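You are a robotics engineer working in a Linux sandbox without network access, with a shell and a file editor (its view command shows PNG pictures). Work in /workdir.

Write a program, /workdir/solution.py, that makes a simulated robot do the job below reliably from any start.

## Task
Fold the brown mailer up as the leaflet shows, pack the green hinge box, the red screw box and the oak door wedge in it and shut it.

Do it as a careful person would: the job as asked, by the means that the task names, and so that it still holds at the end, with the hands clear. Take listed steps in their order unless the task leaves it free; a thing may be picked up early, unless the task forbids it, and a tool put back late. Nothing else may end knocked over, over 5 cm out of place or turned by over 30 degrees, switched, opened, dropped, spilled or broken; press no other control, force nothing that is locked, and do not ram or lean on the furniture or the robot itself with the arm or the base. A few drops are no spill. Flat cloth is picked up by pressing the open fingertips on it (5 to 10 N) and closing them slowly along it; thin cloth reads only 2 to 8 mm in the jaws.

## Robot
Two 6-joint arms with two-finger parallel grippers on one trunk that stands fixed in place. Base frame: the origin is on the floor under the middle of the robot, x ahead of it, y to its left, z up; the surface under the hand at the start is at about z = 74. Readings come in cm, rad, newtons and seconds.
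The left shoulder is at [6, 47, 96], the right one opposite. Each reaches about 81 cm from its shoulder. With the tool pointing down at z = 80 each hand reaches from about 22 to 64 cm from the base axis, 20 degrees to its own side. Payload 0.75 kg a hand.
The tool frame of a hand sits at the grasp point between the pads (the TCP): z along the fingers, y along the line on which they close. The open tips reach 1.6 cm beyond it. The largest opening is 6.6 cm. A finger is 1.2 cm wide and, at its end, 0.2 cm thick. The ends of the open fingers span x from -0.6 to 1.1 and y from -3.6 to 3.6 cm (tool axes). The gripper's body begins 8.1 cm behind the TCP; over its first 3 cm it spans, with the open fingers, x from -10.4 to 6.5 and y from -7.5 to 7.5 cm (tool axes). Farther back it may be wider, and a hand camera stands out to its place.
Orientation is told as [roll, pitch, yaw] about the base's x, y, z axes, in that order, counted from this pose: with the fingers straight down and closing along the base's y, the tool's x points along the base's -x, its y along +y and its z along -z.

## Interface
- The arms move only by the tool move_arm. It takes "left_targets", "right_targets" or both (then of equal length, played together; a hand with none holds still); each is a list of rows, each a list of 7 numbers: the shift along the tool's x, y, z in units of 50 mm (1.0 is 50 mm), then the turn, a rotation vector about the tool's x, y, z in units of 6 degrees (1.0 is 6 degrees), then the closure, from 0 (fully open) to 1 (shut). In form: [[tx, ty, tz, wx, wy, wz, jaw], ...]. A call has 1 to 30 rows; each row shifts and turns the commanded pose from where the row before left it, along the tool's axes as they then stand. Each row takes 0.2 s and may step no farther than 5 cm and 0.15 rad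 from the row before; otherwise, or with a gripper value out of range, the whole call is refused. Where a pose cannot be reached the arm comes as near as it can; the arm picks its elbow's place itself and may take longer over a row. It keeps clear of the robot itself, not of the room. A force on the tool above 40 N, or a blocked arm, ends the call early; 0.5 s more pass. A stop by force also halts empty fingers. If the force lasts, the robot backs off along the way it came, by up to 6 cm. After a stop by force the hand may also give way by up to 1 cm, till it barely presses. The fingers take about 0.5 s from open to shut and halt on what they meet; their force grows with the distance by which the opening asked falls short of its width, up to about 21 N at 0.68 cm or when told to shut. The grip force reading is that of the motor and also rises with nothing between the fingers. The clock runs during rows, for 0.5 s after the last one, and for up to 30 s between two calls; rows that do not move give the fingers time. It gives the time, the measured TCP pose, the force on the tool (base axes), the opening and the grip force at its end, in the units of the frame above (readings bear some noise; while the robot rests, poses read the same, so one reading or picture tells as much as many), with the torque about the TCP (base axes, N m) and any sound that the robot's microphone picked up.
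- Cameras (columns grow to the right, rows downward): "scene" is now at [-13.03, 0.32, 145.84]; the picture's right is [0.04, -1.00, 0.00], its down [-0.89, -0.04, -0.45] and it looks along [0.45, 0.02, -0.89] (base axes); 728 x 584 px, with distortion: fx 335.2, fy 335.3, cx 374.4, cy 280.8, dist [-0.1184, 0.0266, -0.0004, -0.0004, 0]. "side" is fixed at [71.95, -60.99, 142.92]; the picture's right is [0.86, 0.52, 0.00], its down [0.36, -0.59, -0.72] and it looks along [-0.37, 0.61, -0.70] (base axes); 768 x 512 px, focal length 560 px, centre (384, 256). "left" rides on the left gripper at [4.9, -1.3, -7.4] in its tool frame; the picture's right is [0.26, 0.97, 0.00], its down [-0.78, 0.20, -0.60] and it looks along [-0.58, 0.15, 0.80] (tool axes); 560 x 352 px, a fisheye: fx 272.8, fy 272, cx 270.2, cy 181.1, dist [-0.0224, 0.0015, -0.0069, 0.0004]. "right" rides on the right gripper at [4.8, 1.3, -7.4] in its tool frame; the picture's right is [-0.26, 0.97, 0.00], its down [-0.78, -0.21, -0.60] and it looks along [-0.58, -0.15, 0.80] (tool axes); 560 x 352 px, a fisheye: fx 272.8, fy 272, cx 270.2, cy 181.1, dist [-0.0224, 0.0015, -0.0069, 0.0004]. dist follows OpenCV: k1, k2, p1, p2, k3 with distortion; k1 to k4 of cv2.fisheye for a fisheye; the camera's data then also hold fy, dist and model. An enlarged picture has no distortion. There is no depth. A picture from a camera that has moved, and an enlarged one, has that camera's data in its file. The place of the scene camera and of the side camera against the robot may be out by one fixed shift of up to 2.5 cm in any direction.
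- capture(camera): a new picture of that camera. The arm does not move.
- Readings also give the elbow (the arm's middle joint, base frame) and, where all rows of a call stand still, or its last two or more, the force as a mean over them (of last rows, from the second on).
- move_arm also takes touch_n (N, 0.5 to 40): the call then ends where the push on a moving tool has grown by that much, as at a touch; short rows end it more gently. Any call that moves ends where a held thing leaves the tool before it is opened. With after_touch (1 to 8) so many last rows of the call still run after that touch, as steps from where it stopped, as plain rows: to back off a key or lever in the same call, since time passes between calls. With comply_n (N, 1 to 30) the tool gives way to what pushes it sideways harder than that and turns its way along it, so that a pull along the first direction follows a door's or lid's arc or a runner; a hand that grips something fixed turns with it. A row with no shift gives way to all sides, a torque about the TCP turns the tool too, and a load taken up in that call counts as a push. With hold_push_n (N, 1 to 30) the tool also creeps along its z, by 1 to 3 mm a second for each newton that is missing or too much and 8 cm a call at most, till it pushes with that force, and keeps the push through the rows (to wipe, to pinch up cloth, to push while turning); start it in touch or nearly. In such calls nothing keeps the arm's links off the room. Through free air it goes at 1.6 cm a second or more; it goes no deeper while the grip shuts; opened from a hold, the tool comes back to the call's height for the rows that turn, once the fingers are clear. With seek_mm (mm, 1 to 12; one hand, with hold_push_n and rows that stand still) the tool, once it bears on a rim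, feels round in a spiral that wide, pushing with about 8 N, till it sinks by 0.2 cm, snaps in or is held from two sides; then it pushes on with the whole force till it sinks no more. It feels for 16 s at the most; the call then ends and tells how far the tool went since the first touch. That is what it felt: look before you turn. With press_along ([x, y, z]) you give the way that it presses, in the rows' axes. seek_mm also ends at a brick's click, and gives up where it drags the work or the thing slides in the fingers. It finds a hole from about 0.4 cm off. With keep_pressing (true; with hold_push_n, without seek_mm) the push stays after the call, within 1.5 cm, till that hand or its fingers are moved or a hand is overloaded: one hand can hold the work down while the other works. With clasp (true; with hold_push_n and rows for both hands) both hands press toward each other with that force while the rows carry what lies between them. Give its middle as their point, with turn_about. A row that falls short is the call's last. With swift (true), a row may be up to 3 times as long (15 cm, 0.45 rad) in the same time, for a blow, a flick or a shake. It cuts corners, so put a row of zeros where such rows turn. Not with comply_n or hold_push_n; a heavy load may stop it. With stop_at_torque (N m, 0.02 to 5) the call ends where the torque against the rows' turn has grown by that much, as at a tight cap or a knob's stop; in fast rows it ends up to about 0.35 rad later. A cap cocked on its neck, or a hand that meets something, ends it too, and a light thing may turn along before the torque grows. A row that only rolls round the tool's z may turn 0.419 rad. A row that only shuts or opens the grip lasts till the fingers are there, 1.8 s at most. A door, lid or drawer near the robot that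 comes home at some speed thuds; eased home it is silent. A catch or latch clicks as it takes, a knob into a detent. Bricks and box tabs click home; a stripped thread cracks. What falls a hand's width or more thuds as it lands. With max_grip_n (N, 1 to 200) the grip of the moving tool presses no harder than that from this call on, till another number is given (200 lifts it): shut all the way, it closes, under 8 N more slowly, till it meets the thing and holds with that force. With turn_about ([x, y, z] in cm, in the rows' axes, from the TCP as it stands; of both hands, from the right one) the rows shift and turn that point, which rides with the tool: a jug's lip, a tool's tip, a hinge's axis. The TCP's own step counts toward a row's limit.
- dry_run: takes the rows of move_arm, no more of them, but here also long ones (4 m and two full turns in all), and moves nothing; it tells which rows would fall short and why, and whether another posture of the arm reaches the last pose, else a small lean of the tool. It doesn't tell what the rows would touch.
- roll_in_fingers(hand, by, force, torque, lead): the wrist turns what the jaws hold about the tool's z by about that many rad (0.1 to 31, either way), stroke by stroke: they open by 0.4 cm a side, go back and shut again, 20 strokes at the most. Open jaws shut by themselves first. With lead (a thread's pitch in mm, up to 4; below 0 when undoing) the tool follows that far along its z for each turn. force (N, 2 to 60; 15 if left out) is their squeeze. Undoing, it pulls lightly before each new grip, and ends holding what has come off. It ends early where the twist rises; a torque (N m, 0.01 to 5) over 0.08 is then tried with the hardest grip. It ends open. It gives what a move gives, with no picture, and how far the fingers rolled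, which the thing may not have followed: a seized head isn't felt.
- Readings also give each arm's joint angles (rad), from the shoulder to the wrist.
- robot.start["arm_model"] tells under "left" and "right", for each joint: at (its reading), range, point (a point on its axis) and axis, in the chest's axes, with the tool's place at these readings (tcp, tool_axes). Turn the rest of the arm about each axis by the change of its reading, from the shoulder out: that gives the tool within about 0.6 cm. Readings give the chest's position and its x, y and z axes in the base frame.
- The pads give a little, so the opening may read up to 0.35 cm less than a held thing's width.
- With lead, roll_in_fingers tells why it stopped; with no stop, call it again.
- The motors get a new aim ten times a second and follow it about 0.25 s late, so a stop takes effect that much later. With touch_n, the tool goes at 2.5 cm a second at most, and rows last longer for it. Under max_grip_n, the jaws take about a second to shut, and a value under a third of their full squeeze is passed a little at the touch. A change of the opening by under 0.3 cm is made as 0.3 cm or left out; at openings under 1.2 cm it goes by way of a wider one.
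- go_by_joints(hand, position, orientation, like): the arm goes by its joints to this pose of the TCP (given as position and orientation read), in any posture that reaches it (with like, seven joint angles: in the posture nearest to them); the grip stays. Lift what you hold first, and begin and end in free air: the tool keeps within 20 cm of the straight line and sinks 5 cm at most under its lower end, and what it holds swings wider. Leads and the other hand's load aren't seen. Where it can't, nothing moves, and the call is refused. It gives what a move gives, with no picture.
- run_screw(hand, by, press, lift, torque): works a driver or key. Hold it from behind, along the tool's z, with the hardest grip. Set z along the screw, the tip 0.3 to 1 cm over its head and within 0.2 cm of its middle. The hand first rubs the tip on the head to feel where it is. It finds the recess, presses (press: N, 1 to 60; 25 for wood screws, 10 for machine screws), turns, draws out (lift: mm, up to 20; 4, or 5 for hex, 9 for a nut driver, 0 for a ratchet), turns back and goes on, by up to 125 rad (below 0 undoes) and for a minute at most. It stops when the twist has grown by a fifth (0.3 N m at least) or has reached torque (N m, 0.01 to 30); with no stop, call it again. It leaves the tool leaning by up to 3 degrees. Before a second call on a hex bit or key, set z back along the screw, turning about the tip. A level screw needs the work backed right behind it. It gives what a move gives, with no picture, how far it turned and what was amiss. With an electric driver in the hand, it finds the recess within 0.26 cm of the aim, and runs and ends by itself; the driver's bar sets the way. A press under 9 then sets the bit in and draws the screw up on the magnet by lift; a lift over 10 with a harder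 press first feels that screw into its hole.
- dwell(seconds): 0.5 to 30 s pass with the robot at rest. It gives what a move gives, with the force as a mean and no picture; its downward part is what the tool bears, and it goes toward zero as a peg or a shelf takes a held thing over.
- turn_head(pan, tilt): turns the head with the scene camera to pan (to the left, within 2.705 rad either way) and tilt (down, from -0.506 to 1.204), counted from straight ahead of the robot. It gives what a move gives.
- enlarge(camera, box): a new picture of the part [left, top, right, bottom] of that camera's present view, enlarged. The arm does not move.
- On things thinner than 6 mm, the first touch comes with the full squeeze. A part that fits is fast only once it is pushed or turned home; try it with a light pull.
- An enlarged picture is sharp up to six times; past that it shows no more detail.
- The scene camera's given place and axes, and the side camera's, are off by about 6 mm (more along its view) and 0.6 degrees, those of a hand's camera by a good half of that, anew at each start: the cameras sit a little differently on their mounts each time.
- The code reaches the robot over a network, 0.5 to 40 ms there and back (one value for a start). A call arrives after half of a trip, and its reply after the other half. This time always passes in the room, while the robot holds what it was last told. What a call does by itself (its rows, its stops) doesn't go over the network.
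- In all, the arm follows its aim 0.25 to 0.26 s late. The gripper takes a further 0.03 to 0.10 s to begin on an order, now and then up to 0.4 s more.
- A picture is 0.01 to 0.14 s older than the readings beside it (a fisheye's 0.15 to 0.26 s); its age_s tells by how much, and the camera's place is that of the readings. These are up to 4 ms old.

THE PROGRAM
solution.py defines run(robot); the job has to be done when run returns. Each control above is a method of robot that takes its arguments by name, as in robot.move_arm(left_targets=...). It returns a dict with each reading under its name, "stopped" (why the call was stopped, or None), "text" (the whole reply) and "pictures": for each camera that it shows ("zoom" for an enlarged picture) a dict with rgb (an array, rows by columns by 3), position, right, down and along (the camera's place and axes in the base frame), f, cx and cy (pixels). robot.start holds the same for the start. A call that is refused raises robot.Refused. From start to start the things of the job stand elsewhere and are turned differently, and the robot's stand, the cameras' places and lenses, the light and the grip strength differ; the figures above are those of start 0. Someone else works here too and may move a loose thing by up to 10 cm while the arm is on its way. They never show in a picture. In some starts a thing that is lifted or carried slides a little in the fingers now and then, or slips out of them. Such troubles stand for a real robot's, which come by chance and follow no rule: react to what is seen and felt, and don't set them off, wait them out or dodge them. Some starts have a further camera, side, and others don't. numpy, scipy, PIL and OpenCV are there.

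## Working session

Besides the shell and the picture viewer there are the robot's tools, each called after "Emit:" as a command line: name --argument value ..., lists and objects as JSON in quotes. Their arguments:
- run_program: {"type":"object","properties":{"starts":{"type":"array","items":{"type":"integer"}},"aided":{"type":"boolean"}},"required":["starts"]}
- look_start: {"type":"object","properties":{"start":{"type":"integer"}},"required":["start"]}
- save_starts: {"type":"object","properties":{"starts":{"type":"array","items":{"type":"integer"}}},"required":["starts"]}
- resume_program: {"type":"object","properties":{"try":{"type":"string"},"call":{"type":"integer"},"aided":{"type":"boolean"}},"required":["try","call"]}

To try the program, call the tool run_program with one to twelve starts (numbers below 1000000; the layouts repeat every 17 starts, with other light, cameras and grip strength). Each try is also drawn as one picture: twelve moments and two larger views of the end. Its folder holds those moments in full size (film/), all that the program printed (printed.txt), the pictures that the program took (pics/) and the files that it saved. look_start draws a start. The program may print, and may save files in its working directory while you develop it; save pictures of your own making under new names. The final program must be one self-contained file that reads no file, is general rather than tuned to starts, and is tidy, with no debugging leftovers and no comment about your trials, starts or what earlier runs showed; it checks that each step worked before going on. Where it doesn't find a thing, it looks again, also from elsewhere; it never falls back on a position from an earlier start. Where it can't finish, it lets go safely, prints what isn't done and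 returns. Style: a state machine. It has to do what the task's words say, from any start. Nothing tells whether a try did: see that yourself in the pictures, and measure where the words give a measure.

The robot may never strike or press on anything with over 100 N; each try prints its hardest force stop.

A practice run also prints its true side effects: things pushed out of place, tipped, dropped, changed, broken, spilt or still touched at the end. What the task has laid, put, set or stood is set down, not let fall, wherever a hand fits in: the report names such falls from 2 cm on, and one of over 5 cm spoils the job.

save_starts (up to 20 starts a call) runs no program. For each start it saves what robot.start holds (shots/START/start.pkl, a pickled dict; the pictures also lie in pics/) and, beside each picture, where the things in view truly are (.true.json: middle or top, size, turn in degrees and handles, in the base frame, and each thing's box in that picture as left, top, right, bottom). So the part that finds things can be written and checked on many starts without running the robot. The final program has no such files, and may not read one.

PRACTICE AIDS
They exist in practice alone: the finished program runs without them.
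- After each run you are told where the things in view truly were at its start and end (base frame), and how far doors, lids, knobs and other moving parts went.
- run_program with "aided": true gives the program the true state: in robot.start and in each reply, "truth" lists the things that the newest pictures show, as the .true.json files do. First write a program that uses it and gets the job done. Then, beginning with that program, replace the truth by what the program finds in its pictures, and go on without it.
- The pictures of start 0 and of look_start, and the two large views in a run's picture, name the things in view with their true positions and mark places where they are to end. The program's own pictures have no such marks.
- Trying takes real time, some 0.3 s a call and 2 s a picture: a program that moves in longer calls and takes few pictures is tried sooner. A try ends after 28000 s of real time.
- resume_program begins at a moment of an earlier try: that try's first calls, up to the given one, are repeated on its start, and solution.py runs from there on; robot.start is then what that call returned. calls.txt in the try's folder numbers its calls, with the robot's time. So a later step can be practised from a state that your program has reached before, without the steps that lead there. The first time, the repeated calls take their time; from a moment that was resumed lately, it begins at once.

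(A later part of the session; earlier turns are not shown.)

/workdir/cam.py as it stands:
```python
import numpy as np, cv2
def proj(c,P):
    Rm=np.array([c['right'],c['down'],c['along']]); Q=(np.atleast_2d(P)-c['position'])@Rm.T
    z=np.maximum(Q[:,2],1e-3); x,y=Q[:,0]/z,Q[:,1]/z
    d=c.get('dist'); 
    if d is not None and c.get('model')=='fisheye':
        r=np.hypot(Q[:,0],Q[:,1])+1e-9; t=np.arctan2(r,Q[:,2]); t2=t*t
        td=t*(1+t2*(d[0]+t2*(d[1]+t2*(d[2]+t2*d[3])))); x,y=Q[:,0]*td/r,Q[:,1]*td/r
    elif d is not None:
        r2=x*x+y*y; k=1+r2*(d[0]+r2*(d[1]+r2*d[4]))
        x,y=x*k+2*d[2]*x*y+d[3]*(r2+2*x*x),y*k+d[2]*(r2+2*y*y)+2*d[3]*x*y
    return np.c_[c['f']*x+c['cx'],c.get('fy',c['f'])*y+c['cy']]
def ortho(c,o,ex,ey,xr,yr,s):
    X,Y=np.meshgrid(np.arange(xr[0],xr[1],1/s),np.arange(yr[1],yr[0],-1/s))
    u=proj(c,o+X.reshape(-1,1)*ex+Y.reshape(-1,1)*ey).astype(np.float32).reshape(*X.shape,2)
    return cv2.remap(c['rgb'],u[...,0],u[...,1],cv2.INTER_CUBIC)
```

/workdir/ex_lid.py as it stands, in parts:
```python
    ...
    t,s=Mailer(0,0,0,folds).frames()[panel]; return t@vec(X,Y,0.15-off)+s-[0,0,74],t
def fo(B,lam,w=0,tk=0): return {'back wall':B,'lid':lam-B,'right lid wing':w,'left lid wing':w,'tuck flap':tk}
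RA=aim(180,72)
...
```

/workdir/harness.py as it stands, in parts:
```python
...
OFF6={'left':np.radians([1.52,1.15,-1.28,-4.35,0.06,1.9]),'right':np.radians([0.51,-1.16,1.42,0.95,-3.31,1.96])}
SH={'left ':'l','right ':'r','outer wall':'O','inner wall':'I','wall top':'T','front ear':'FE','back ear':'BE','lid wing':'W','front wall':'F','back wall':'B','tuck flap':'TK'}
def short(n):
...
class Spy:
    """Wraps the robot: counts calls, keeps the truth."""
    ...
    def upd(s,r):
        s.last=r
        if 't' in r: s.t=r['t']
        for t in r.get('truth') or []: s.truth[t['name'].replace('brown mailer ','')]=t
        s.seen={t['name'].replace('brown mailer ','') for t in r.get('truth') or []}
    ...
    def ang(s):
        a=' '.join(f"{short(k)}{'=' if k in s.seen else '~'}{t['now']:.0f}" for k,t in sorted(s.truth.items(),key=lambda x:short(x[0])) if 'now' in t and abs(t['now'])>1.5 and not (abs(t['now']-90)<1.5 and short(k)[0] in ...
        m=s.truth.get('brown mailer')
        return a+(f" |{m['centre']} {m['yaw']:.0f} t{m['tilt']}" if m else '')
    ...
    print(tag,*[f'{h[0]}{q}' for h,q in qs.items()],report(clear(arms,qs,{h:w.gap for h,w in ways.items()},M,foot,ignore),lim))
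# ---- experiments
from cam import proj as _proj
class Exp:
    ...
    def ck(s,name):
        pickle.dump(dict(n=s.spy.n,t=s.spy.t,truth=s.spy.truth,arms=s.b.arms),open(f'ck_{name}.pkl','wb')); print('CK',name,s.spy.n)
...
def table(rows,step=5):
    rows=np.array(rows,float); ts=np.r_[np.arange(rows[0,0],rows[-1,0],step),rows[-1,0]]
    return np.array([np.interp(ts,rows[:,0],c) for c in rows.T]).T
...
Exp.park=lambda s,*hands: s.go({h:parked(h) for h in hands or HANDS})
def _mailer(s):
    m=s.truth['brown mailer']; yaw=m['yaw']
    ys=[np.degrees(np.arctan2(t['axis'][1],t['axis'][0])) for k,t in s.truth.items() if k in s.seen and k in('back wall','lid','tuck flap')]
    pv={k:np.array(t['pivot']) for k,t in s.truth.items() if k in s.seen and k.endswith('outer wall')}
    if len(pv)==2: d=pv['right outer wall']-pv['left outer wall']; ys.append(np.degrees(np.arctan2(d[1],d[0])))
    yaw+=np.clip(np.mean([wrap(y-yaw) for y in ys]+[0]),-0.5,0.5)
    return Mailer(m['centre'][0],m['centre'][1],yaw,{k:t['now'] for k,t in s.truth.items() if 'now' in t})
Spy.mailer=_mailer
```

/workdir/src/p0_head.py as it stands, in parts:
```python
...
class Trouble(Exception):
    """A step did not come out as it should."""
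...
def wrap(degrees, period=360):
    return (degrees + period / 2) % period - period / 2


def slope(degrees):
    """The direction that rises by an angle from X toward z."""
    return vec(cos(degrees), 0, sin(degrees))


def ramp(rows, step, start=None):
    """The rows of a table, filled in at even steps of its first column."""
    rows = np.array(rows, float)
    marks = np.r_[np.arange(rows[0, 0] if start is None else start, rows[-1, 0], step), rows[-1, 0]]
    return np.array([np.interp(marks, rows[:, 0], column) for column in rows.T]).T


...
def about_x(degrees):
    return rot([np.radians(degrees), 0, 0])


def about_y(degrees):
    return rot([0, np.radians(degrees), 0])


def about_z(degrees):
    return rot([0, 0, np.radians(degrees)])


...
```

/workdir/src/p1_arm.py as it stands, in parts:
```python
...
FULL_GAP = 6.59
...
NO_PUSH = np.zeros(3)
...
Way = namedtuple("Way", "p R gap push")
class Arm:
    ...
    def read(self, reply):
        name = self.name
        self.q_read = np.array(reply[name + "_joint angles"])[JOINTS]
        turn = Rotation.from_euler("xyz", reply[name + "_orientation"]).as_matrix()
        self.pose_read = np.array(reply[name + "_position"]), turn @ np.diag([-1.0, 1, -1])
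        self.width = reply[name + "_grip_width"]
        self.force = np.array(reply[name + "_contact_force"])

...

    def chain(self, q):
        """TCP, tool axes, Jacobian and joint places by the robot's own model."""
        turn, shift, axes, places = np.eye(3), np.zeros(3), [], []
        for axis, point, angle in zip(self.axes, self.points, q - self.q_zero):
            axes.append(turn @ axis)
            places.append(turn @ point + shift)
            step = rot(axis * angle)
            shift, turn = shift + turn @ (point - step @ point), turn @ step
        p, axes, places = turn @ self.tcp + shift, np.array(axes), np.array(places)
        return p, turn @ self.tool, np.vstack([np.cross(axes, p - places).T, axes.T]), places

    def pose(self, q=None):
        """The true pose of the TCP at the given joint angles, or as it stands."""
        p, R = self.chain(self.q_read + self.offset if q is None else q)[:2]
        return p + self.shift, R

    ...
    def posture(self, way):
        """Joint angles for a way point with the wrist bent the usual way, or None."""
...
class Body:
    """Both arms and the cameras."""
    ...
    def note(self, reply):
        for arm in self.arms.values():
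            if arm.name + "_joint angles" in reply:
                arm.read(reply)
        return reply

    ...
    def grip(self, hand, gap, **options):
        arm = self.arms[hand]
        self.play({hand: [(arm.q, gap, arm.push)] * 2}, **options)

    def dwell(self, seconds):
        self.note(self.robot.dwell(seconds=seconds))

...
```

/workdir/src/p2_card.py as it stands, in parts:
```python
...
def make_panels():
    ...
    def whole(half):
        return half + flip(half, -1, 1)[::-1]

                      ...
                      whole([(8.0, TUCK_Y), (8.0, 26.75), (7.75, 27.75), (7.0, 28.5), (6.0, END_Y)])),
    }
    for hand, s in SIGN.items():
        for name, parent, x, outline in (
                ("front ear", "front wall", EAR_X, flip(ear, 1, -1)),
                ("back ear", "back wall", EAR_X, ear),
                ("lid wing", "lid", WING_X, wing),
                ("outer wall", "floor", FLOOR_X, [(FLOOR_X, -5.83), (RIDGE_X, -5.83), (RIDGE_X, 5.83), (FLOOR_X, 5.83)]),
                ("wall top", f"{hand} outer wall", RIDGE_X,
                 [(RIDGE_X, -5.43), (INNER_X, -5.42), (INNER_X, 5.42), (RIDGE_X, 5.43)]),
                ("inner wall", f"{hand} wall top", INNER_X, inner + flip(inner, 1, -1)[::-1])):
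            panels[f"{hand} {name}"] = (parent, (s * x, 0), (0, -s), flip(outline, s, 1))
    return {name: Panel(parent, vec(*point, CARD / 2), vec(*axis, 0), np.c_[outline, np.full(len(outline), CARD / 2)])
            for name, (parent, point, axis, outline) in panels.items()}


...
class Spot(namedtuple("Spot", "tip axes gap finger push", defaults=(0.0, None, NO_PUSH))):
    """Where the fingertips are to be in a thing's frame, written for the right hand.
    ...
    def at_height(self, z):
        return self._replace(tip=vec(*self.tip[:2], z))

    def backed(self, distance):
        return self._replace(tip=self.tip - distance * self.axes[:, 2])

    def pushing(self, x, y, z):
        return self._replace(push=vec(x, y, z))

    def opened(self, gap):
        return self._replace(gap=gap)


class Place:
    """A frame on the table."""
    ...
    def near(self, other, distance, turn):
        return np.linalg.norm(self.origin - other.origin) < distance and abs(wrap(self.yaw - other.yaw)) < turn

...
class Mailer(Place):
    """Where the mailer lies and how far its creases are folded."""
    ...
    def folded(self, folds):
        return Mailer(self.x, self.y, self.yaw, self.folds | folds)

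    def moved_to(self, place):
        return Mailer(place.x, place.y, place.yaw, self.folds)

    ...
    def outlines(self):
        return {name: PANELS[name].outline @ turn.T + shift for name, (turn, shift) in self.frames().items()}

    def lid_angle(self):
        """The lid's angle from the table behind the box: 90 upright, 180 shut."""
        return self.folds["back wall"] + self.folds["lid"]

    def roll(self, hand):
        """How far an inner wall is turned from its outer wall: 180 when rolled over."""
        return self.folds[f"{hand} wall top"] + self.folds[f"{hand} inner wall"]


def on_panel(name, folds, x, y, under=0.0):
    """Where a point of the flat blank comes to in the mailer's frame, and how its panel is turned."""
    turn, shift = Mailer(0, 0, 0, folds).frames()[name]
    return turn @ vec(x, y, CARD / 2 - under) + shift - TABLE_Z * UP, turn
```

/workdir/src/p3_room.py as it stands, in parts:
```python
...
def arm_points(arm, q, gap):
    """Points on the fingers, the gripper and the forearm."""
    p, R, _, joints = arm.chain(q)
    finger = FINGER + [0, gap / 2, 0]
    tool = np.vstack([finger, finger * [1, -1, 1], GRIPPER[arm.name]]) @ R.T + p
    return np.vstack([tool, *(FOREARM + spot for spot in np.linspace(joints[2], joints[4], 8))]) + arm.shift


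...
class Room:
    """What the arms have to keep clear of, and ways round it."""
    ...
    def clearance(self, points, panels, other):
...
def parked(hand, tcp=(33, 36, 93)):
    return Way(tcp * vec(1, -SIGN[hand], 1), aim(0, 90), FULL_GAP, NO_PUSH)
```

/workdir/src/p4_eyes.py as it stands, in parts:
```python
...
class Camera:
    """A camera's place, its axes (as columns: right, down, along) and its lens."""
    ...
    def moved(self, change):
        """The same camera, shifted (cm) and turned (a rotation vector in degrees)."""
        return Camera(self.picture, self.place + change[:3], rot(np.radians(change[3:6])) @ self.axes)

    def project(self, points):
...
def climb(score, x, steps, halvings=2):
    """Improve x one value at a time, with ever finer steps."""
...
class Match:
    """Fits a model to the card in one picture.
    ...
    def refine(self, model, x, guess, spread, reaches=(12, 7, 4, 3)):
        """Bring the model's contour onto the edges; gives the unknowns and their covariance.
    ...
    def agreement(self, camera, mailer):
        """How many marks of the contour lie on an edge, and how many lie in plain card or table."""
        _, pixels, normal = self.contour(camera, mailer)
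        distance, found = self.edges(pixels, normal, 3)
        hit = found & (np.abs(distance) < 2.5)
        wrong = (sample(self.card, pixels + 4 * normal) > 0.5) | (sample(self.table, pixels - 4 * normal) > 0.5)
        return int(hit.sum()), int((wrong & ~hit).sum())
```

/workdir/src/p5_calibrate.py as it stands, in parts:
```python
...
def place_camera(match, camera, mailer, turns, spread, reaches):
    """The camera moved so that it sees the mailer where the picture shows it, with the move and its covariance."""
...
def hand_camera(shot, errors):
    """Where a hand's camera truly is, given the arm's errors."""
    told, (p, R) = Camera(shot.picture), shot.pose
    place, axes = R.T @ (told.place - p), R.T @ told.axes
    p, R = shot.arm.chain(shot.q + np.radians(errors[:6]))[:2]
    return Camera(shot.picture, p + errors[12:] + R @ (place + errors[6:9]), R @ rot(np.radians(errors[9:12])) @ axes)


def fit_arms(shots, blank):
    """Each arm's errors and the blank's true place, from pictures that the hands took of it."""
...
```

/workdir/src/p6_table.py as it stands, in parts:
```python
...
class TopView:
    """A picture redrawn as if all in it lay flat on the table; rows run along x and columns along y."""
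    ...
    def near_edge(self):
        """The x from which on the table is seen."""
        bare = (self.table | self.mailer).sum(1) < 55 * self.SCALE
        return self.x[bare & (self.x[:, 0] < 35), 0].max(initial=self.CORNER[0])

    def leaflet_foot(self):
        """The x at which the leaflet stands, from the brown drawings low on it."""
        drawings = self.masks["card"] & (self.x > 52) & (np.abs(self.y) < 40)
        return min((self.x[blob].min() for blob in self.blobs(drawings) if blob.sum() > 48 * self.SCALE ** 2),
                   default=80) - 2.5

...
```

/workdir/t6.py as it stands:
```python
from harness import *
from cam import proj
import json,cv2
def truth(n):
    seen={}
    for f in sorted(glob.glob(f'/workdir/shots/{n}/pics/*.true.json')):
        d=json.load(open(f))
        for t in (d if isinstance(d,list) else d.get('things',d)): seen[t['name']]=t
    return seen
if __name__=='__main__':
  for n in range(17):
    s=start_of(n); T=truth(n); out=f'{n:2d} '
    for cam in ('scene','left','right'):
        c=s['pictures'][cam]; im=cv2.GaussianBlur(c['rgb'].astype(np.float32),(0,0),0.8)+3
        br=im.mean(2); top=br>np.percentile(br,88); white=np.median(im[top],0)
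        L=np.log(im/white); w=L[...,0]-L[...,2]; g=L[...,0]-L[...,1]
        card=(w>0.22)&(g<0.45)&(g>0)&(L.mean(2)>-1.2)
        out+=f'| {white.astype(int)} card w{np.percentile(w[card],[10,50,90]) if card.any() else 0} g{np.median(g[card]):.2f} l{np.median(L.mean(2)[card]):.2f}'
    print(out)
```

```bash
cd /workdir && cat > src/p7_sight.py <<'E'
class Sight:
    """The calibrated cameras and what they find."""

    def __init__(self, body):
        self.body = body
        self.head_error = np.zeros(6)
        self.arm_errors = None
        self.whole = None

    def scene(self, mailer=None):
        """The head camera with a new picture: of the whole table, or enlarged round the mailer."""
        if mailer is None:
            self.whole = Camera(self.body.picture("scene")).moved(self.head_error)
            return self.whole
        pixels = self.whole.project(np.vstack(list(mailer.outlines().values())))
        box = np.clip([pixels.min(0) - 16, pixels.max(0) + 16], 0, self.whole.picture["rgb"].shape[1::-1])
        return Camera(self.body.picture("scene", box.ravel())).moved(self.head_error)

    def shot(self, hand):
        picture, arm = self.body.picture(hand), self.body.arms[hand]
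        return Shot(arm, arm.q_read, arm.pose_read, picture)

    def hand(self, hand):
        return hand_camera(self.shot(hand), self.arm_errors[hand])

    def find_blank(self):
        """The flat blank wherever it lies, or None."""
        camera = self.scene()
        match = Match(camera.picture, shrink=2)

        def overlap(x):
            return match.overlap(camera, Mailer(*x))

        grid = sorted(itertools.product(range(22, 60, 5), range(-30, 31, 5), range(-180, 180, 20)), key=overlap)
        x = max((climb(overlap, vec(*x), (2.5, 2.5, 10), 3) for x in grid[-6:]), key=overlap)
        close = self.scene(Mailer(*x))
        match = Match(close.picture)
        x, _ = match.refine(lambda x: (close, Mailer(*x)), x, x, vec(2, 2, 3), (16, 10, 6))
        hits, wrong = match.agreement(close, Mailer(*x))
        return Mailer(*x) if hits > 60 and wrong < hits else None

    def calibrate(self, shots, blank):
        """Learn the errors of arms and cameras from pictures of the blank; gives its true place."""
        self.arm_errors, blank = fit_arms(shots, blank)
        for hand, arm in self.body.arms.items():
            arm.recalibrate(np.radians(self.arm_errors[hand][:6]), self.arm_errors[hand][12:])
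        camera = self.scene(blank)
        _, self.head_error, _ = place_camera(Match(camera.picture), camera, blank, [0], np.repeat([1.5, 0.6], 3),
                                             (16, 10, 6, 4, 3))
        self.scene()
        return blank
E
cat > src/p8_bench.py <<'E'
# --------------------------------------------------------------------------
# Hands at the mailer
# --------------------------------------------------------------------------

WIDE = 6.5
SQUARE = -90                                                   # the yaw at which the lid lies away from the robot
FLOOR_HOLD = Spot(vec(2, -1.7, CARD), aim(180, 74), 1.8)
WATCH = Spot(vec(25, -2, 17), aim(180, 72), FULL_GAP)


def both(spots):
    return {hand: spots for hand in HANDS}


class Bench:
    """Moves told in the mailer's frame, and the knowledge of where it is."""

    def __init__(self, robot):
        self.body = Body(robot)
        self.arms, self.room, self.sight = self.body.arms, Room(self.body), Sight(self.body)

    @property
    def mailer(self):
        return self.room.mailer

    def expect(self, folds):
        self.room.mailer = self.mailer.folded(folds)

    def glance(self):
        """Find the mailer's place anew while the hands are at it."""
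        self.room.mailer = self.sight.track(self.mailer)

    def inspect(self):
        """Stand back and see how the mailer lies and is folded."""
        self.travel(both(WATCH), Place(np.clip(self.mailer.x, 33, 44), np.clip(self.mailer.y, -8, 8), SQUARE))
        self.body.dwell(0.5)
        self.room.mailer = self.sight.inspect(self.mailer)

    def spot(self, hand, finger=None, measured=False):
        return self.mailer.spot(self.arms[hand], finger, measured)

    def move(self, spots, step=1.0, turn_step=0.1, frame=None, **options):
        """Move hands along straight lines through a list of spots each."""
        frame = frame or self.mailer
        self.body.move({hand: [frame.way(spot, hand) for spot in path] for hand, path in spots.items()},
                       step, turn_step, **options)

    def travel(self, spots, frame=None):
        self.room.travel({hand: (frame or self.mailer).way(spot, hand) for hand, spot in spots.items()})

    def approach(self, spots, frame=None):
        """Travel to the mailer and make sure that it is still there."""
        before = self.mailer
        self.travel(spots, frame)
        self.glance()
        if not self.mailer.near(before, 1.5, 6):
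            raise Trouble("the mailer has been moved")

    def land(self, spots, frame=None):
        """Lower fingertips till they bear on something; gives the spots at the heights reached."""
        frame, landed = frame or self.mailer, {}
        self.move({hand: [spot.moved(0, 0, 1.2)] for hand, spot in spots.items()}, 1.5, frame=frame)
        for depth in (0.3, 0.8, 1.3):
            self.move({hand: [spots[hand].moved(0, 0, -depth)] for hand in spots if hand not in landed}, 0.5, frame=frame)
            for hand, spot in spots.items():
                height = frame.spot(self.arms[hand], spot.finger, measured=True).tip[2]
                if hand not in landed and height > spot.tip[2] - depth + 0.35:
                    landed[hand] = spot.at_height(height)
            if len(landed) == len(spots):
                break
        if any(hand not in landed or abs(landed[hand].tip[2] - spot.tip[2]) > 0.9 for hand, spot in spots.items()):
            raise Trouble("the fingertips did not meet what they should")
        return landed

    def hold(self, hand, spot, force, above, ready, to_land=None):
        """Press the mailer down with one hand, the other standing ready or landing as well."""
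        self.approach({hand: spot.moved(0, 0, above), OTHER[hand]: ready})
        landed = self.land({hand: spot} | ({OTHER[hand]: to_land} if to_land else {}))
        self.move({hand: [landed[hand].pushing(0, 0, -force)]})
        self.glance()
        return landed

    def let_go(self, hand, *shift):
        spot = self.spot(hand)
        self.move({hand: [spot, spot.moved(0, 0, 0.8), spot.moved(*shift)]}, 2.0)

    def drag(self, spot, start, goal):
        """Slide the mailer under both hands, which go from one frame to another."""
        self.approach(both(spot.moved(0, 0, 4)), start)
        pressed = {hand: [spot.pushing(0, 0, -7)] for hand, spot in self.land(both(spot), start).items()}
        self.move(pressed, frame=start)
        turn = wrap(goal.yaw - start.yaw)
        frames = [Place(*(start.origin + (goal.origin - start.origin) * part)[:2], start.yaw + turn * part)
                  for part in np.linspace(0, 1, 2 + int(abs(turn) / 8))[1:]]
        self.body.move({hand: [frame.way(pressed[hand][0], hand) for frame in frames] for hand in HANDS}, 1.0, 0.05)
        self.move({hand: [pressed[hand][0].pushing(0, 0, 0), spot.moved(0, 0, 4)] for hand in HANDS}, 2.0, frame=goal)
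        x, y, _ = goal.origin + about_z(turn) @ (self.mailer.origin - start.origin)
        self.room.mailer = self.mailer.moved_to(Place(x, y, self.mailer.yaw + turn))

    def lift_edge(self, hand, holder, above, hinge, outward, length, axes, top):
        """Crease a panel that lies flat: the outer finger leans on its edge and takes it up by friction.

        The other hand holds the blank against that, and still does so at the end.
        """
        def at(angle, inward=0, upward=0, beyond=-0.3):
            tip = hinge + (length + beyond) * (outward * cos(angle) + UP * sin(angle))
            return Spot(tip, axes, WIDE, outward, UP * upward - outward * inward)

        other, outside = OTHER[hand], at(0, beyond=0.8)
        landed = self.hold(other, holder, 16, above, outside.moved(0, 0, 3), outside)
        hinge, held = hinge + UP * landed[hand].tip[2], self.spot(other)

        def against(force):
            return held._replace(push=0.4 * force * outward * [-1, 1, 1] - 16 * UP)

        seating = [(5, -2), (6, 0), (6, 0), (6, 0), (4, -4), (4, -5), (7, -3)]
        self.move({hand: [at(0, *push) for push in seating], other: [against(push[0]) for push in seating]}, 0.4)
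        angles = np.r_[1.5, 4, np.arange(7, top + 1, 6)]
        forces = 7 / np.maximum(cos(angles), 0.72)
        self.move({hand: [at(angle, force * cos(angle), min(angle / 15, 1.5) - 0.8 * force * sin(angle))
                          for angle, force in zip(angles, forces)]}, 0.7)
        self.body.dwell(4)
        self.move({hand: [at(top - 10, 4), at(top - 20, 2), at(top - 30), at(0, beyond=2).moved(0, 0, 2.5)],
                   other: [against(0)]})
        return landed[hand].tip[2]
E
python3 - <<'E'
s=open('/workdir/src/p1_arm.py').read()
s=s.replace('''    def chain(self, q):''','''    def recalibrate(self, offset, shift):
        self.q = self.q + offset - self.offset
        self.offset, self.shift = offset, shift

    def chain(self, q):''')
open('/workdir/src/p1_arm.py','w').write(s)
E
cat > src/p9_job.py <<'E'
# --------------------------------------------------------------------------
# The job
# --------------------------------------------------------------------------

BLANK_MIDDLE = vec(0, 4.8, 0)   # the blank turns within 25 cm of this point
WORK_WIDTH = 36                 # the hands need the table this far to either side
LOWER, UPPER = vec(1, 0, -1), vec(-1, 0, 1)
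ENDS = {"front": -1, "back": 1}


def strip_point(wall, roll, along, under=0.15):
    """A point on a side's inner wall, its outer wall being raised and itself rolled by the given angles."""
    ridge = vec(FLOOR_X, 0, CARD / 2) + (RIDGE_X - FLOOR_X) * slope(wall) + (INNER_X - RIDGE_X) * slope(wall + roll / 2)
    return ridge + along * slope(wall + roll) - under * slope(wall + roll + 90)


def astride(pitch, lean=0):
    """Tool axes with the jaws closing across a side wall."""
    return aim(180, pitch, 90) @ about_y(lean)


def lid_folds(lid, wing=0, tuck=0):
    return {"back wall": 90, "lid": lid - 90, "left lid wing": wing, "right lid wing": wing, "tuck flap": tuck}


class Job(Bench):
    """The state machine: next_state chooses from what was last seen, and each state does one step."""

    def __init__(self, robot):
        super().__init__(robot)
        self.first_place = self.work_place = None
        self.items, self.packed = {}, []
        self.tries = Counter()

    def next_state(self):
        if self.mailer is None:
            return self.survey,
        if self.sight.arm_errors is None:
            return self.calibrate,
        return self.next_fold() or self.next_to_pack() or self.next_at_lid()

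    def next_fold(self):
        mailer, folds = self.mailer, self.mailer.folds
        flat = [hand for hand in HANDS if mailer.roll(hand) + folds[f"{hand} outer wall"] < 8]
        ears = [(hand, end) for hand in HANDS[::-1] for end in ENDS if folds[f"{hand} {end} ear"] < 72]
        if len(flat) == 2:
            for item, place in self.items.items():
                if abs(place.y) < WORK_WIDTH:
                    return self.set_aside, item
            if folds["back wall"] < 22:
                if not mailer.near(self.first_place, 2.5, 6):
                    return self.place_blank,
                return (self.lift_wing if folds["left lid wing"] < 11 else self.raise_lid),
            if not mailer.near(self.work_place, 1.5 if folds["front wall"] < 55 else 3, 8):
                return self.slide_blank,
        if len(ears) == 4:
            if folds["back wall"] < 72:
                return self.fold_back_wall,
            if folds["front wall"] < 72:
                return (self.lift_front_wall if folds["front wall"] < 12 else self.fold_front_wall),
        if ears:
            return self.fold_ear, *ears[0]
        for hand in HANDS:
            if hand in flat:
                return self.curl_side, hand
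            if folds[f"{hand} outer wall"] < 24:
                return self.raise_side, hand
        if min(map(mailer.roll, HANDS)) < 168:
            if folds["back wall"] < 82 and self.tries["straighten_back_wall",] <= self.tries["roll_sides",]:
                return self.straighten_back_wall,
            return self.roll_sides,
        for hand in HANDS:
            if not self.tries["press_ridge", hand]:
                return self.press_ridge, hand
        return None

    def next_to_pack(self):
        return next(((self.pack, item) for item in ITEMS if item not in self.packed), None)

    def next_at_lid(self):
        folds, lid = self.mailer.folds, self.mailer.lid_angle()
        if min(folds[f"{hand} lid wing"] for hand in HANDS) < 75 or lid < 112:
            return self.fold_wings,
        if folds["tuck flap"] < 30:
            return self.crease_tuck_flap,
        if folds["tuck flap"] < 75:
            return self.tuck_in,
        return (self.press_lid,) if lid < 175 else None

    # Getting ready

    def survey(self):
        """Find the blank, the leaflet, the table's edge and the things to pack."""
        self.stand_aside()
        tries = self.tries["survey",] - 1
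        self.body.note(self.body.robot.turn_head(pan=0.2 * (0, 1, -1)[tries % 3], tilt=0.95))
        blank = self.sight.find_blank()
        if blank is None:
            raise Trouble("the blank is not to be seen")
        view = TopView(self.sight.whole, blank)
        self.room.mailer, self.room.leaflet_x = blank, view.leaflet_foot()
        self.first_place = Place(np.clip(self.room.leaflet_x - 30.5, 31.5, 37), 0, SQUARE)
        self.work_place = Place(max(39.5, view.near_edge() + 15), 0, SQUARE)

    def stand_aside(self):
        self.room.travel({hand: parked(hand, (28, 46, 97)) for hand in HANDS})

    def calibrate(self):
        """Show the blank to both hands' cameras from many postures."""
        x, y, _ = self.mailer.origin + self.mailer.axes @ BLANK_MIDDLE
        frame, shots = Place(np.clip(x - 5, 34, 42), np.clip(y, -6, 6), SQUARE), []
        self.room.floor = TABLE_Z + 2.5
        for hand in HANDS:
            for tip, angles in CALIBRATION_VIEWS:
                try:
                    self.travel({hand: Spot(vec(*tip), aim(*angles), FULL_GAP)}, frame)
                except Trouble:
                    continue
                self.body.dwell(0.5)
                shots.append(self.sight.shot(hand))
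            self.stand_aside()
        self.room.floor = TABLE_Z + 1.0
        before, self.room.mailer = self.mailer, self.sight.find_blank()
        if self.mailer is None or not self.mailer.near(before, 0.3, 1):
            raise Trouble("the blank has been moved")
        self.room.mailer = self.sight.calibrate(shots, self.mailer)
        self.find_items()

    def place_blank(self):
        """Turn and slide the flat blank till its lid points away from the robot."""
        turn = np.clip(wrap(SQUARE - self.mailer.yaw), -64, 64)
        start, goal = (Place(*(place.origin + place.axes @ BLANK_MIDDLE)[:2], SQUARE + sign * turn / 2)
                       for place, sign in ((self.mailer, -1), (self.first_place, 1)))
        self.drag(Spot(vec(9, 0, CARD), aim(180, 80)), start, goal)

    def slide_blank(self):
        self.drag(Spot(vec(11.5, -0.8, CARD), aim(180, 80)), self.mailer, self.work_place)

    # Back and front walls

    def lift_wing(self):
        """Bend one wing of the lid up a little, to get a finger under it."""
        self.lift_edge(LEFT, Spot(vec(1.5, 18.3, CARD), aim(150, 65), 4), 4,
                       vec(WING_X, 18.5, 0), OUTWARD, WING_END - WING_X, astride(76), 55)
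        self.let_go(RIGHT, 0, 0, 5)
        self.expect({"left lid wing": 20})

    def raise_lid(self):
        """Take the lid by that wing and swing it up with the back wall, so that a finger fits behind them."""
        def at(angle, force=0):
            folds = {"back wall": angle, "right lid wing": np.interp(angle, [0, 110], [40, 5])}
            tip, turn = on_panel("right lid wing", folds, 10.9, 15.9)
            return Spot(tip, turn @ aim(180 + angle / 5.6, 0, -90), push=about_x(angle) @ UP * force)

        under = Spot(vec(10.7, 15.9, 0.75), aim(180, 40, -90), 5, OUTWARD)
        self.hold(RIGHT, Spot(vec(-1, -3.8, CARD), aim(90, 66), 4), 12, 5, under.moved(6, 0, 2.5))
        self.move({LEFT: [under.moved(4.3, 0, 0), under.moved(2.3, 0, -0.15), under]}, 0.8)
        self.move({LEFT: [under.moved(0, 0, 0.75).opened(0)]}, 0.15)
        self.pinch(LEFT)
        self.move({LEFT: [at(angle, 1 + angle / 50) for angle in range(5, 111, 5)]}, 1.2, 0.12)
        self.body.dwell(1)
        self.move({LEFT: [at(angle) for angle in range(105, 49, -5)]}, 1.5, 0.14)
        self.body.grip(LEFT, 5)
        self.move({LEFT: [at(50).opened(5).backed(7)]}, 2.0)
        self.let_go(RIGHT, 0, 0, 5)
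        self.expect({"back wall": 42, "left lid wing": 12})

    def pinch(self, *hands):
        self.move({hand: [self.spot(hand).opened(0)] * 3 for hand in hands})
        if not all(0.08 < self.arms[hand].width < 0.7 for hand in hands):
            raise Trouble("the jaws hold no card")

    def fold_back_wall(self):
        """Push the back wall far over from behind, so that it springs back to upright."""
        def at(angle, radius, azimuth, pitch, force=0):
            tip = about_x(angle) @ vec(6, radius, -0.45) + vec(0, FLOOR_Y, CARD / 2)
            return Spot(tip, aim(180 + azimuth, pitch), push=about_x(angle) @ UP * force)

        rows = ramp([(25, 11, 6, 8, 0), (45, 11, 10, 6, 0), (65, 9, 18, 12, 1.5), (90, 6.2, 22, 22, 4),
                     (110, 5.4, 22, 30, 5), (125, 5.4, 22, 33, 7), (150, 5.4, 22, 38, 11)], 5,
                    max(30, self.mailer.folds["back wall"] - 12))
        self.hold(RIGHT, Spot(vec(-1, -4.5, CARD), aim(90, 45), 4), 12, 4.5, at(*rows[0]).moved(11, 0, 0))
        self.move({LEFT: [at(*rows[0])]}, 2.0)
        self.move({LEFT: [at(*row) for row in rows]}, 1.0, 0.12)
        self.body.dwell(8)
        behind = at(68, 6, 22, 25)
        self.move({LEFT: [at(*row[:4]) for row in rows[::-1] if row[0] > 95] + [behind, behind.moved(11, 0, 1)]}, 1.5)
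        self.let_go(RIGHT, 0, -0.5, 5)
        self.expect({"back wall": 80, "lid": -11})

    def lift_front_wall(self):
        self.lift_edge(LEFT, Spot(vec(8.9, 1.5, CARD), aim(180, 44), 2), 3,
                       vec(-4, -FLOOR_Y, 0), FRONT, 6.4, aim(90, 78, -90), 67)
        self.let_go(RIGHT, 1, 0, 3)
        self.expect({"front wall": 30})

    def fold_front_wall(self):
        """Push the front wall far over with the outer finger."""
        def at(angle, out, height, gap, force):
            return Spot(vec(-2, -FLOOR_Y - out, height), about_y(18) @ aim(90, 78, -90), gap, FRONT,
                        about_x(-angle) @ UP * force)

        rows = ramp([(5, 7.2, 1, WIDE, 0), (25, 5.3, 1, WIDE, 0), (45, 3.8, 2.7, WIDE, 2), (73, 1.25, 4.2, WIDE, 3.5),
                     (90, 0.1, 4.7, 3, 4), (110, -1.5, 4.5, 2.5, 5), (125, -2.6, 4, 2.5, 7), (150, -4.1, 2.6, 2.5, 10)], 5,
                    np.clip(self.mailer.folds["front wall"] - 28, 5, 45))
        first = at(*rows[0, :4], 0)
        self.hold(RIGHT, Spot(vec(8.9, 1.5, CARD), aim(180, 44), 2), 16, 3, first.moved(0, 0, 4.5))
        self.move({LEFT: [first] + [at(*row) for row in rows],
                   RIGHT: [self.spot(RIGHT).pushing(0, -1, -16)]}, 0.8)
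        self.body.dwell(8)
        self.move({LEFT: [at(*row[:3], 3.5, 0) for row in rows[::-1] if row[0] > 72] + [at(70, 2.2, 9, 3.5, 0)]}, 1.5)
        self.let_go(RIGHT, 1, 0, 3)
        self.expect({"front wall": 84})

    # Ears and sides

    def fold_ear(self, hand, end):
        """Sweep an ear inward with one finger and pinch it against its wall with the other."""
        s, wall = ENDS[end], self.mailer.folds[f"{end} wall"]
        axes, inner = aim(180, 33) if s > 0 else aim(184, 38), vec(0, -s, 0)

        def at(angle, wall, outer, force):
            along, across = vec(0, s * cos(wall), sin(wall)), vec(0, -s * sin(wall), cos(wall))
            radial, ahead = (cos(a) * OUTWARD + sin(a) * across for a in (angle, angle + 90))
            x, y, _ = vec(EAR_X, s * FLOOR_Y, 0) + 1.5 * along + 3.3 * radial - 0.25 * ahead
            return Spot(vec(x, y, 1.6), axes, np.clip(outer - s * y, 0, WIDE), inner, force * ahead * [1, 1, 0])

        behind = Spot(vec(12.6, s * 8.4, 1.6), axes, 0.9, inner)
        self.hold(OTHER[hand], FLOOR_HOLD, 12, 8.5, behind.moved(4.4, 0, 0.4))
        self.move({hand: [behind]}, 2.0)
        rows = ramp([(0, wall, 9.3, 0), (45, wall, 9.3, 1), (100, wall, 9.2, 2), (125, wall + 4, 7.4, 1.5),
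                     (150, 88, 5.85, 0)], 10)
        self.move({hand: [at(*row) for row in rows]}, 0.8)
        self.body.dwell(8)
        self.move({hand: [Spot(vec(x, s * 5.85, 1.6), axes, gap, -inner)
                          for x, gap in ((6.5, 2.6), (7.2, 3.3), (9, 3.5), (12, 3.5), (16.5, 3.5))]}, 0.8)
        self.let_go(OTHER[hand], 0, 0, 8.5)
        self.expect({f"{hand} {end} ear": 88})

    def curl_side(self, hand):
        """Bend the end of a side up a little, to get a finger under it."""
        self.lift_edge(hand, FLOOR_HOLD, 8.5, vec(INNER_X, -0.7, 0), OUTWARD, STRIP_X - INNER_X, astride(74), 49)
        self.let_go(OTHER[hand], 0, 0, 8.5)
        self.expect({f"{hand} inner wall": 10, f"{hand} wall top": 5})

    def raise_side(self, hand):
        """Lift a side from below, so that its outer wall stays well off the table."""
        under = Spot(vec(21.9, 0, 0), astride(48), WIDE, LOWER)
        landed = self.hold(OTHER[hand], FLOOR_HOLD, 16, 8.5, under.moved(2.5, 0, 2.5), under.moved(2.2, 0, 0))
        under = under.at_height(landed[hand].tip[2] + 0.25)
        self.move({hand: [under.moved(1.5, 0, 0), under]})
        rows = ramp([(0, 18, 4.8, 0, 48, WIDE), (5, 35, 4, 1, 48, WIDE), (15, 45, 3.3, 1.5, 48, WIDE),
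                     (35, 50, 3, 2, 48, WIDE), (70, 55, 3, 2.5, 35, 4.5)], 5)
        path = [Spot(strip_point(wall, roll, along, 0.2), astride(pitch), gap, LOWER, force * slope(wall + roll + 90))
                for wall, roll, along, force, pitch, gap in rows]
        self.move({hand: path}, 0.8)
        self.body.dwell(6)
        self.move({hand: path[:3:-2] + [under.moved(0.3, 0, 4), under.moved(4.3, 0, 5)]}, 1.2)
        self.let_go(OTHER[hand], 0, 0, 8.5)
        self.expect({f"{hand} outer wall": 36, f"{hand} inner wall": 12, f"{hand} wall top": 3})

    def straighten_back_wall(self):
        """Push the back wall upright again by the lid, or its ears are in the inner walls' way."""
        behind = Spot(vec(5, FLOOR_Y + 18 / np.tan(np.radians(self.mailer.lid_angle())) + 3.5, 18), aim(170, 40))
        self.hold(RIGHT, FLOOR_HOLD, 14, 8.5, behind)
        self.move({LEFT: [behind._replace(tip=vec(5, 2, 17))]})
        self.body.dwell(5)
        self.move({LEFT: [behind._replace(tip=vec(5, 14, 18))]}, 0.7)
        self.move({LEFT: [behind._replace(tip=vec(18, 14, 20))]}, 2.0)
        self.let_go(RIGHT, 0, 0, 8.5)
        self.expect({"back wall": 83, "lid": 4})

    def roll_sides(self):
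        """Raise both outer walls and roll the inner walls over the ears, down to their slots."""
        def at(_, wall, roll, along, pitch, lean, play, inward, downward):
            tip = strip_point(wall, roll, along)
            gap = np.clip((FLOOR_X + CARD / 2 + play - tip[0]) / sin(pitch), 0, WIDE) if wall > 85 else WIDE
            return Spot(tip, astride(pitch, lean), gap, UPPER, vec(-inward, 0, -downward))

        rows = ramp([(0, 34, 15, 3, 35, 0, 3, 0, 0), (4, 60, 22, 3, 35, 0, 3, 1.5, -0.5),
                     (8, 86, 40, 3, 35, 0, 1.5, 2.5, 1.5), (11, 88, 70, 2.8, 50, 0, 0.4, 2, 4),
                     (14, 88, 95, 2.7, 70, -3, 0, 0, 6), (17, 88, 115, 2.8, 81, -18, 0, 0, 7),
                     (20, 88, 135, 3, 84, -24, -0.1, 0, 8), (24, 89, 165, 3.5, 88, -25, -0.2, 0, 8),
                     (26, 90, 180, 4.2, 90, -25, -0.1, 0, 8)], 1)
        self.approach(both(Spot(vec(21, 0, 8), astride(35), 5, UPPER)))
        self.move(both([at(*row) for row in rows]), 0.8, 0.06)
        down = Spot(vec(9.28, 0, 1), astride(90, -25), 0.9)
        self.move(both([down.pushing(0, 0, -8)] * 2), 0.5)
        self.move(both([down.opened(1.6), down.opened(3), down.opened(3)]))
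        self.move(both([down.opened(3).moved(0, 0, 8)]), 1.5)
        self.expect({f"{hand} {panel}": 90 for hand in HANDS for panel in ("outer wall", "wall top", "inner wall")})

    def press_ridge(self, hand):
        """Press the top of a side down till the tabs of its inner wall sit in their slots."""
        top = Spot(vec(8.85, -2.2, 6.65), aim(180, 88), 2)
        self.approach({hand: top.moved(0, 0, 2.5)})
        for force in (8, 18):
            self.move({hand: [top, top.pushing(0, 0, -force)]}, 0.7)
        self.move({hand: [top, top.moved(0, 0, 2.5)]})

    # Packing

    def find_items(self):
        self.stand_aside()
        view = TopView(self.sight.scene(), self.mailer)
        found = {item: view.find(item, view.x < self.room.leaflet_x) for item in ITEMS if item not in self.packed}
        self.items = {item: place for item, place in found.items() if place}

    def grasp_way(self, hand, place, gap):
        """The way point that takes a thing lying at a place by its long sides."""
        arm, options = self.arms[hand], []
        for turn in (0, 180):
            way = place.way(Spot(vec(0.13 * cos(turn), 0, 0.45), aim(turn, 106), gap))
            q = arm.posture(way)
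            if q is not None:
                room = self.room.clearance(arm_points(arm, q, gap)[len(FINGER) * 2:], [], cKDTree([[0, 0, 0]])).min()
                options.append((room < 0.8, abs(q[5] - SIGN[hand]), way))
        if not options:
            raise Trouble(f"the {hand} hand cannot reach {np.round(place.origin)}")
        return min(options, key=lambda option: option[:2])[2]

    def pick(self, item):
        """Take a thing off the table; gives the hand and the way point at which it was taken."""
        if item not in self.items:
            raise Trouble(f"the {item.name} is not to be seen")
        place, gap = self.items[item], min(FULL_GAP, item.size[1] + 2.4)
        hand = LEFT if place.y > 0 else RIGHT
        for _ in range(3):
            way = self.grasp_way(hand, place, gap)
            self.room.travel({hand: way._replace(p=way.p + 6 * UP, gap=FULL_GAP)})
            self.body.dwell(0.5)
            view = TopView(self.sight.hand(hand), self.mailer)
            before, place = place, view.find(item, np.hypot(view.x - place.x, view.y - place.y) < 17)
            if place is None:
                raise Trouble(f"the {item.name} is not under the hand")
            if np.linalg.norm(place.origin - before.origin) < 1.5 and abs(wrap(place.yaw - before.yaw, 180)) < 15:
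                break
        way = self.grasp_way(hand, place, gap)
        self.room.travel({hand: way._replace(p=way.p + 3.5 * UP)})
        self.body.move({hand: [way]}, 1.2)
        self.body.grip(hand, 0)
        if not 0.8 < self.arms[hand].width < item.size[1] + 0.5:
            raise Trouble(f"the jaws missed the {item.name}")
        return hand, way._replace(gap=0)

    def set_aside(self, item):
        """Put a thing that lies where the hands have to work further out."""
        place = self.items[item]
        taken = [other.origin for name, other in self.items.items() if name != item]
        spots = [Place(x, y * np.sign(place.y), 0) for y in (42, 47, 52) for x in range(int(self.work_place.x) - 8, 54, 2)]
        goal = min(spots, key=lambda spot: np.linalg.norm(spot.origin - place.origin) + 10 * sum(
            max(0, 11 - np.linalg.norm(spot.origin - other)) for other in taken))
        hand, start = self.pick(item)
        end = self.grasp_way(hand, goal, 0)
        self.body.move({hand: [start._replace(p=start.p + 3 * UP)]}, carrying=True)
        self.room.travel({hand: end._replace(p=end.p + 3 * UP)})
        self.body.move({hand: [end]}, 1.0, carrying=True)
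        self.body.grip(hand, FULL_GAP)
        self.body.move({hand: [end._replace(p=end.p + 5 * UP, gap=FULL_GAP)]})
        self.find_items()

    def pack(self, item):
        """Lay a thing on the floor of the box."""
        self.find_items()
        hand, start = self.pick(item)
        self.body.move({hand: [start._replace(p=start.p + 9 * UP)]}, carrying=True)
        x, width = item.slot * SIGN[hand], self.arms[hand].width
        tilt = -12 * np.sign(x) * (abs(x) > 2)
        down = Spot(vec(x, 0.4, CARD + 0.45 + width / 2 * sin(abs(tilt))), about_y(tilt) @ aim(-90, 106))
        rise = about_y(tilt) @ UP
        self.approach({hand: down.moved(*9 * rise)})
        if self.arms[hand].width < width - 0.5:
            raise Trouble(f"the {item.name} has slipped out")
        self.move({hand: [down.moved(*rise), down.moved(*0.1 * rise)]}, 1.2, carrying=True)
        self.body.grip(hand, width + 0.8)
        self.move({hand: [down.opened(width + 0.8).moved(*9 * rise)]}, 1.5)
        self.packed.append(item)

    # The lid

    def fold_wings(self):
        """Fold both wings square and carry the lid down by them till they are inside the box."""
        def at(lid, wing, gap=0, out=0):
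            tip, turn = on_panel("right lid wing", lid_folds(lid, wing), WING_X + 2.8, LID_Y + 7.2, out)
            return Spot(tip, turn @ aim(258, 0, 90), gap)

        lid = self.mailer.lid_angle()
        wings = {hand: self.mailer.folds[f"{hand} lid wing"] for hand in HANDS}
        self.approach({hand: at(lid, wings[hand], 4).backed(5) for hand in HANDS})
        self.move({hand: [at(lid, wings[hand], 4)] for hand in HANDS}, 1.2)
        self.pinch(*HANDS)
        self.move({hand: [at(lid, wing) for wing in np.linspace(wings[hand], 92, 8)]
                   + [at(angle, 92) for angle in np.linspace(lid, 122, 6)] for hand in HANDS}, 1.0, 0.08)
        self.room.mailer = self.mailer.moved_to(Place(36.5, -1, SQUARE))
        self.move(both([at(angle, 91) for angle in (122, 130, 138, 143, 148)]), 1.0, 0.08)
        self.body.dwell(5)
        self.move(both([at(137, 89)]))
        self.move(both([at(137, 89, 2.2)] * 3))
        self.move(both([at(137, 89, 2.2).backed(4.5), at(135, 80, 2.2, 4).backed(7)]), 1.5)
        self.expect(lid_folds(128, 87))

    def hold_ridge(self, ready):
        """Hold the box by the top of its right side, the left hand standing ready."""
        top = Spot(vec(8.85, 2.4, 6.7), aim(180, 70), 3.5)
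        self.approach({RIGHT: top.moved(2.7, 0, 1.3), LEFT: ready})
        self.move({RIGHT: [top.moved(0, 0, 0.9), top, top.pushing(-0.6, 0, -5), top.pushing(-1.7, 0, -14)]}, 0.7)
        if self.spot(RIGHT, measured=True).tip[2] < 6:
            raise Trouble("the hand slid off the side of the box")
        self.glance()

    def leave_ridge(self):
        spot = self.spot(RIGHT)
        self.move({RIGHT: [spot.moved(0.3, 0, 0), spot.moved(1.2, 0, 1.3), spot.moved(7, 0, 3.3)]})

    def crease_tuck_flap(self):
        """Pinch the tuck flap from the side and turn it past square."""
        def at(tuck, gap=0):
            tip, turn = on_panel("tuck flap", lid_folds(lid, tuck=tuck), 6.4, TUCK_Y + 3.1)
            return Spot(tip, turn @ aim(180, 0, -90), gap)

        lid, tuck = self.mailer.lid_angle(), self.mailer.folds["tuck flap"]
        self.hold_ridge(at(tuck, 6).backed(6))
        self.move({LEFT: [at(tuck, 6)]}, 2.0)
        self.pinch(LEFT)
        self.move({LEFT: [at(angle) for angle in np.linspace(tuck, 102, 11)]})
        self.body.dwell(5)
        self.move({LEFT: [at(angle) for angle in (90, 75, 60, 48)]}, 1.5, 0.14)
        self.body.grip(LEFT, 2.5)
        self.move({LEFT: [at(48, 2.5).backed(9)]}, 2.0)
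        self.leave_ridge()
        self.expect({"tuck flap": 47})

    def tuck_in(self):
        """Bend the tuck flap under with the lower finger and bring the lid down with the upper one."""
        def at(lid, tuck, pitch, play, force=0, downward=0, under=0.15):
            tip, flap = on_panel("tuck flap", lid_folds(lid, tuck=tuck), 1, TUCK_Y + 3.3, under)
            top, turn = on_panel("lid", lid_folds(lid), 1, TUCK_Y, 0.15)
            axes = aim(90, pitch, -90)
            gap = abs((top - tip) @ turn[:, 2] / (axes[:, 1] @ turn[:, 2]))
            return Spot(tip, axes, min(WIDE, gap + play), -UP, force * flap[:, 2] + downward * turn[:, 2])

        lid, tuck = self.mailer.lid_angle(), self.mailer.folds["tuck flap"]
        self.hold_ridge(at(lid, tuck, 52, 2, under=2.2))
        self.move({LEFT: [at(lid, tuck, 54, 2, under=0.5)]})
        rows = [(lid + 2, tuck + 5, 56, 2, 1), (max(lid + 2, 134), 62, 57, 1.8, 2), (max(lid, 136), 74, 56, 1.5, 2.5),
                (138, 85, 55, 1.2, 3), (140, 98, 55, 0.6, 3.5), (141, 106, 55, 0.1, 4), (141, 114, 54, -0.1, 4, 1),
                (146, 114, 50, -0.1, 4, 2), (151, 114, 46, -0.1, 4, 2), (155, 113, 43, -0.1, 4, 2),
                (159, 112, 40, -0.1, 4, 2)]
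        self.move({LEFT: [at(*row) for row in rows]}, 0.6)
        self.body.dwell(1)
        self.move({LEFT: [at(159, 112, 40, 0).backed(distance) for distance in (0, 6)]})
        self.leave_ridge()
        self.expect({"lid": 66, "tuck flap": 104})

    def press_lid(self):
        def at(lid, force=0, under=0.15):
            tip, _ = on_panel("lid", lid_folds(lid), 1, LID_Y + 9.3, under)
            return Spot(tip, aim(90, 65, -90), push=-force * UP)

        lid = min(self.mailer.lid_angle(), 170)
        self.hold_ridge(at(lid, under=2.5))
        self.move({LEFT: [at(*row) for row in ramp([(lid, 0), (174, 4), (183, 7)], 5)]}, 0.6)
        self.leave_ridge()
        self.body.dwell(6)
        self.move({LEFT: [at(180), at(180, under=4)]}, 0.7)
        self.expect(lid_folds(180, 89, 88))

    # Running

    def back_off(self):
        """Let go and draw both hands back the way they point."""
        for hand, arm in self.arms.items():
            p, R = arm.pose()
            gap = min(FULL_GAP, arm.width + 2) if arm.width > arm.gap + 0.08 else arm.gap
            try:
                self.body.move({hand: [Way(p, R, gap, NO_PUSH)] * 3})
                self.body.move({hand: [Way(p - 6 * R[:, 2] + UP, R, gap, NO_PUSH)]})
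            except Trouble as trouble:
                print(f"While backing off: {trouble}")

    def step(self, action, *arguments):
        try:
            action(*arguments)
        except Trouble as trouble:
            print(f"{action.__name__}: {trouble}")
            self.back_off()
        if self.sight.arm_errors is not None:
            self.inspect()

    def run(self):
        while state := self.next_state():
            name = state[0].__name__, *state[1:]
            self.tries[name] += 1
            if self.tries[name] > 5:
                print("Not done:", name)
                break
            self.step(*state)
        self.stand_aside()
E
cat > harness.py.new <<'E'
E
rm harness.py.new; python3 - <<'E'
s=open('/workdir/harness.py').read()
i=s.index('# ---- experiments')
s=s[:i]+'''def _mailer(s):
    m=s.truth['brown mailer']; yaw=m['yaw']
    ys=[np.degrees(np.arctan2(t['axis'][1],t['axis'][0])) for k,t in s.truth.items() if k in s.seen and k in('back wall','lid','tuck flap')]
    pv={k:np.array(t['pivot']) for k,t in s.truth.items() if k in s.seen and k.endswith('outer wall')}
    if len(pv)==2: d=pv['right outer wall']-pv['left outer wall']; ys.append(np.degrees(np.arctan2(d[1],d[0])))
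    yaw+=np.clip(np.mean([wrap(y-yaw) for y in ys]+[0]),-0.5,0.5)
    return Mailer(m['centre'][0],m['centre'][1],yaw,{k:t['now'] for k,t in s.truth.items() if 'now' in t})
Spy.mailer=_mailer
'''
open('/workdir/harness.py','w').write(s)
E
cat > devjob.py <<'E'
"""Runs Job in practice: logs, checkpoints, records pictures; optionally the truth stands in for the mailer's perception."""
from harness import *
import time,cv2,traceback
def pack_pic(p): p=dict(p); p['rgb']=cv2.imencode('.png',p['rgb'])[1]; return p
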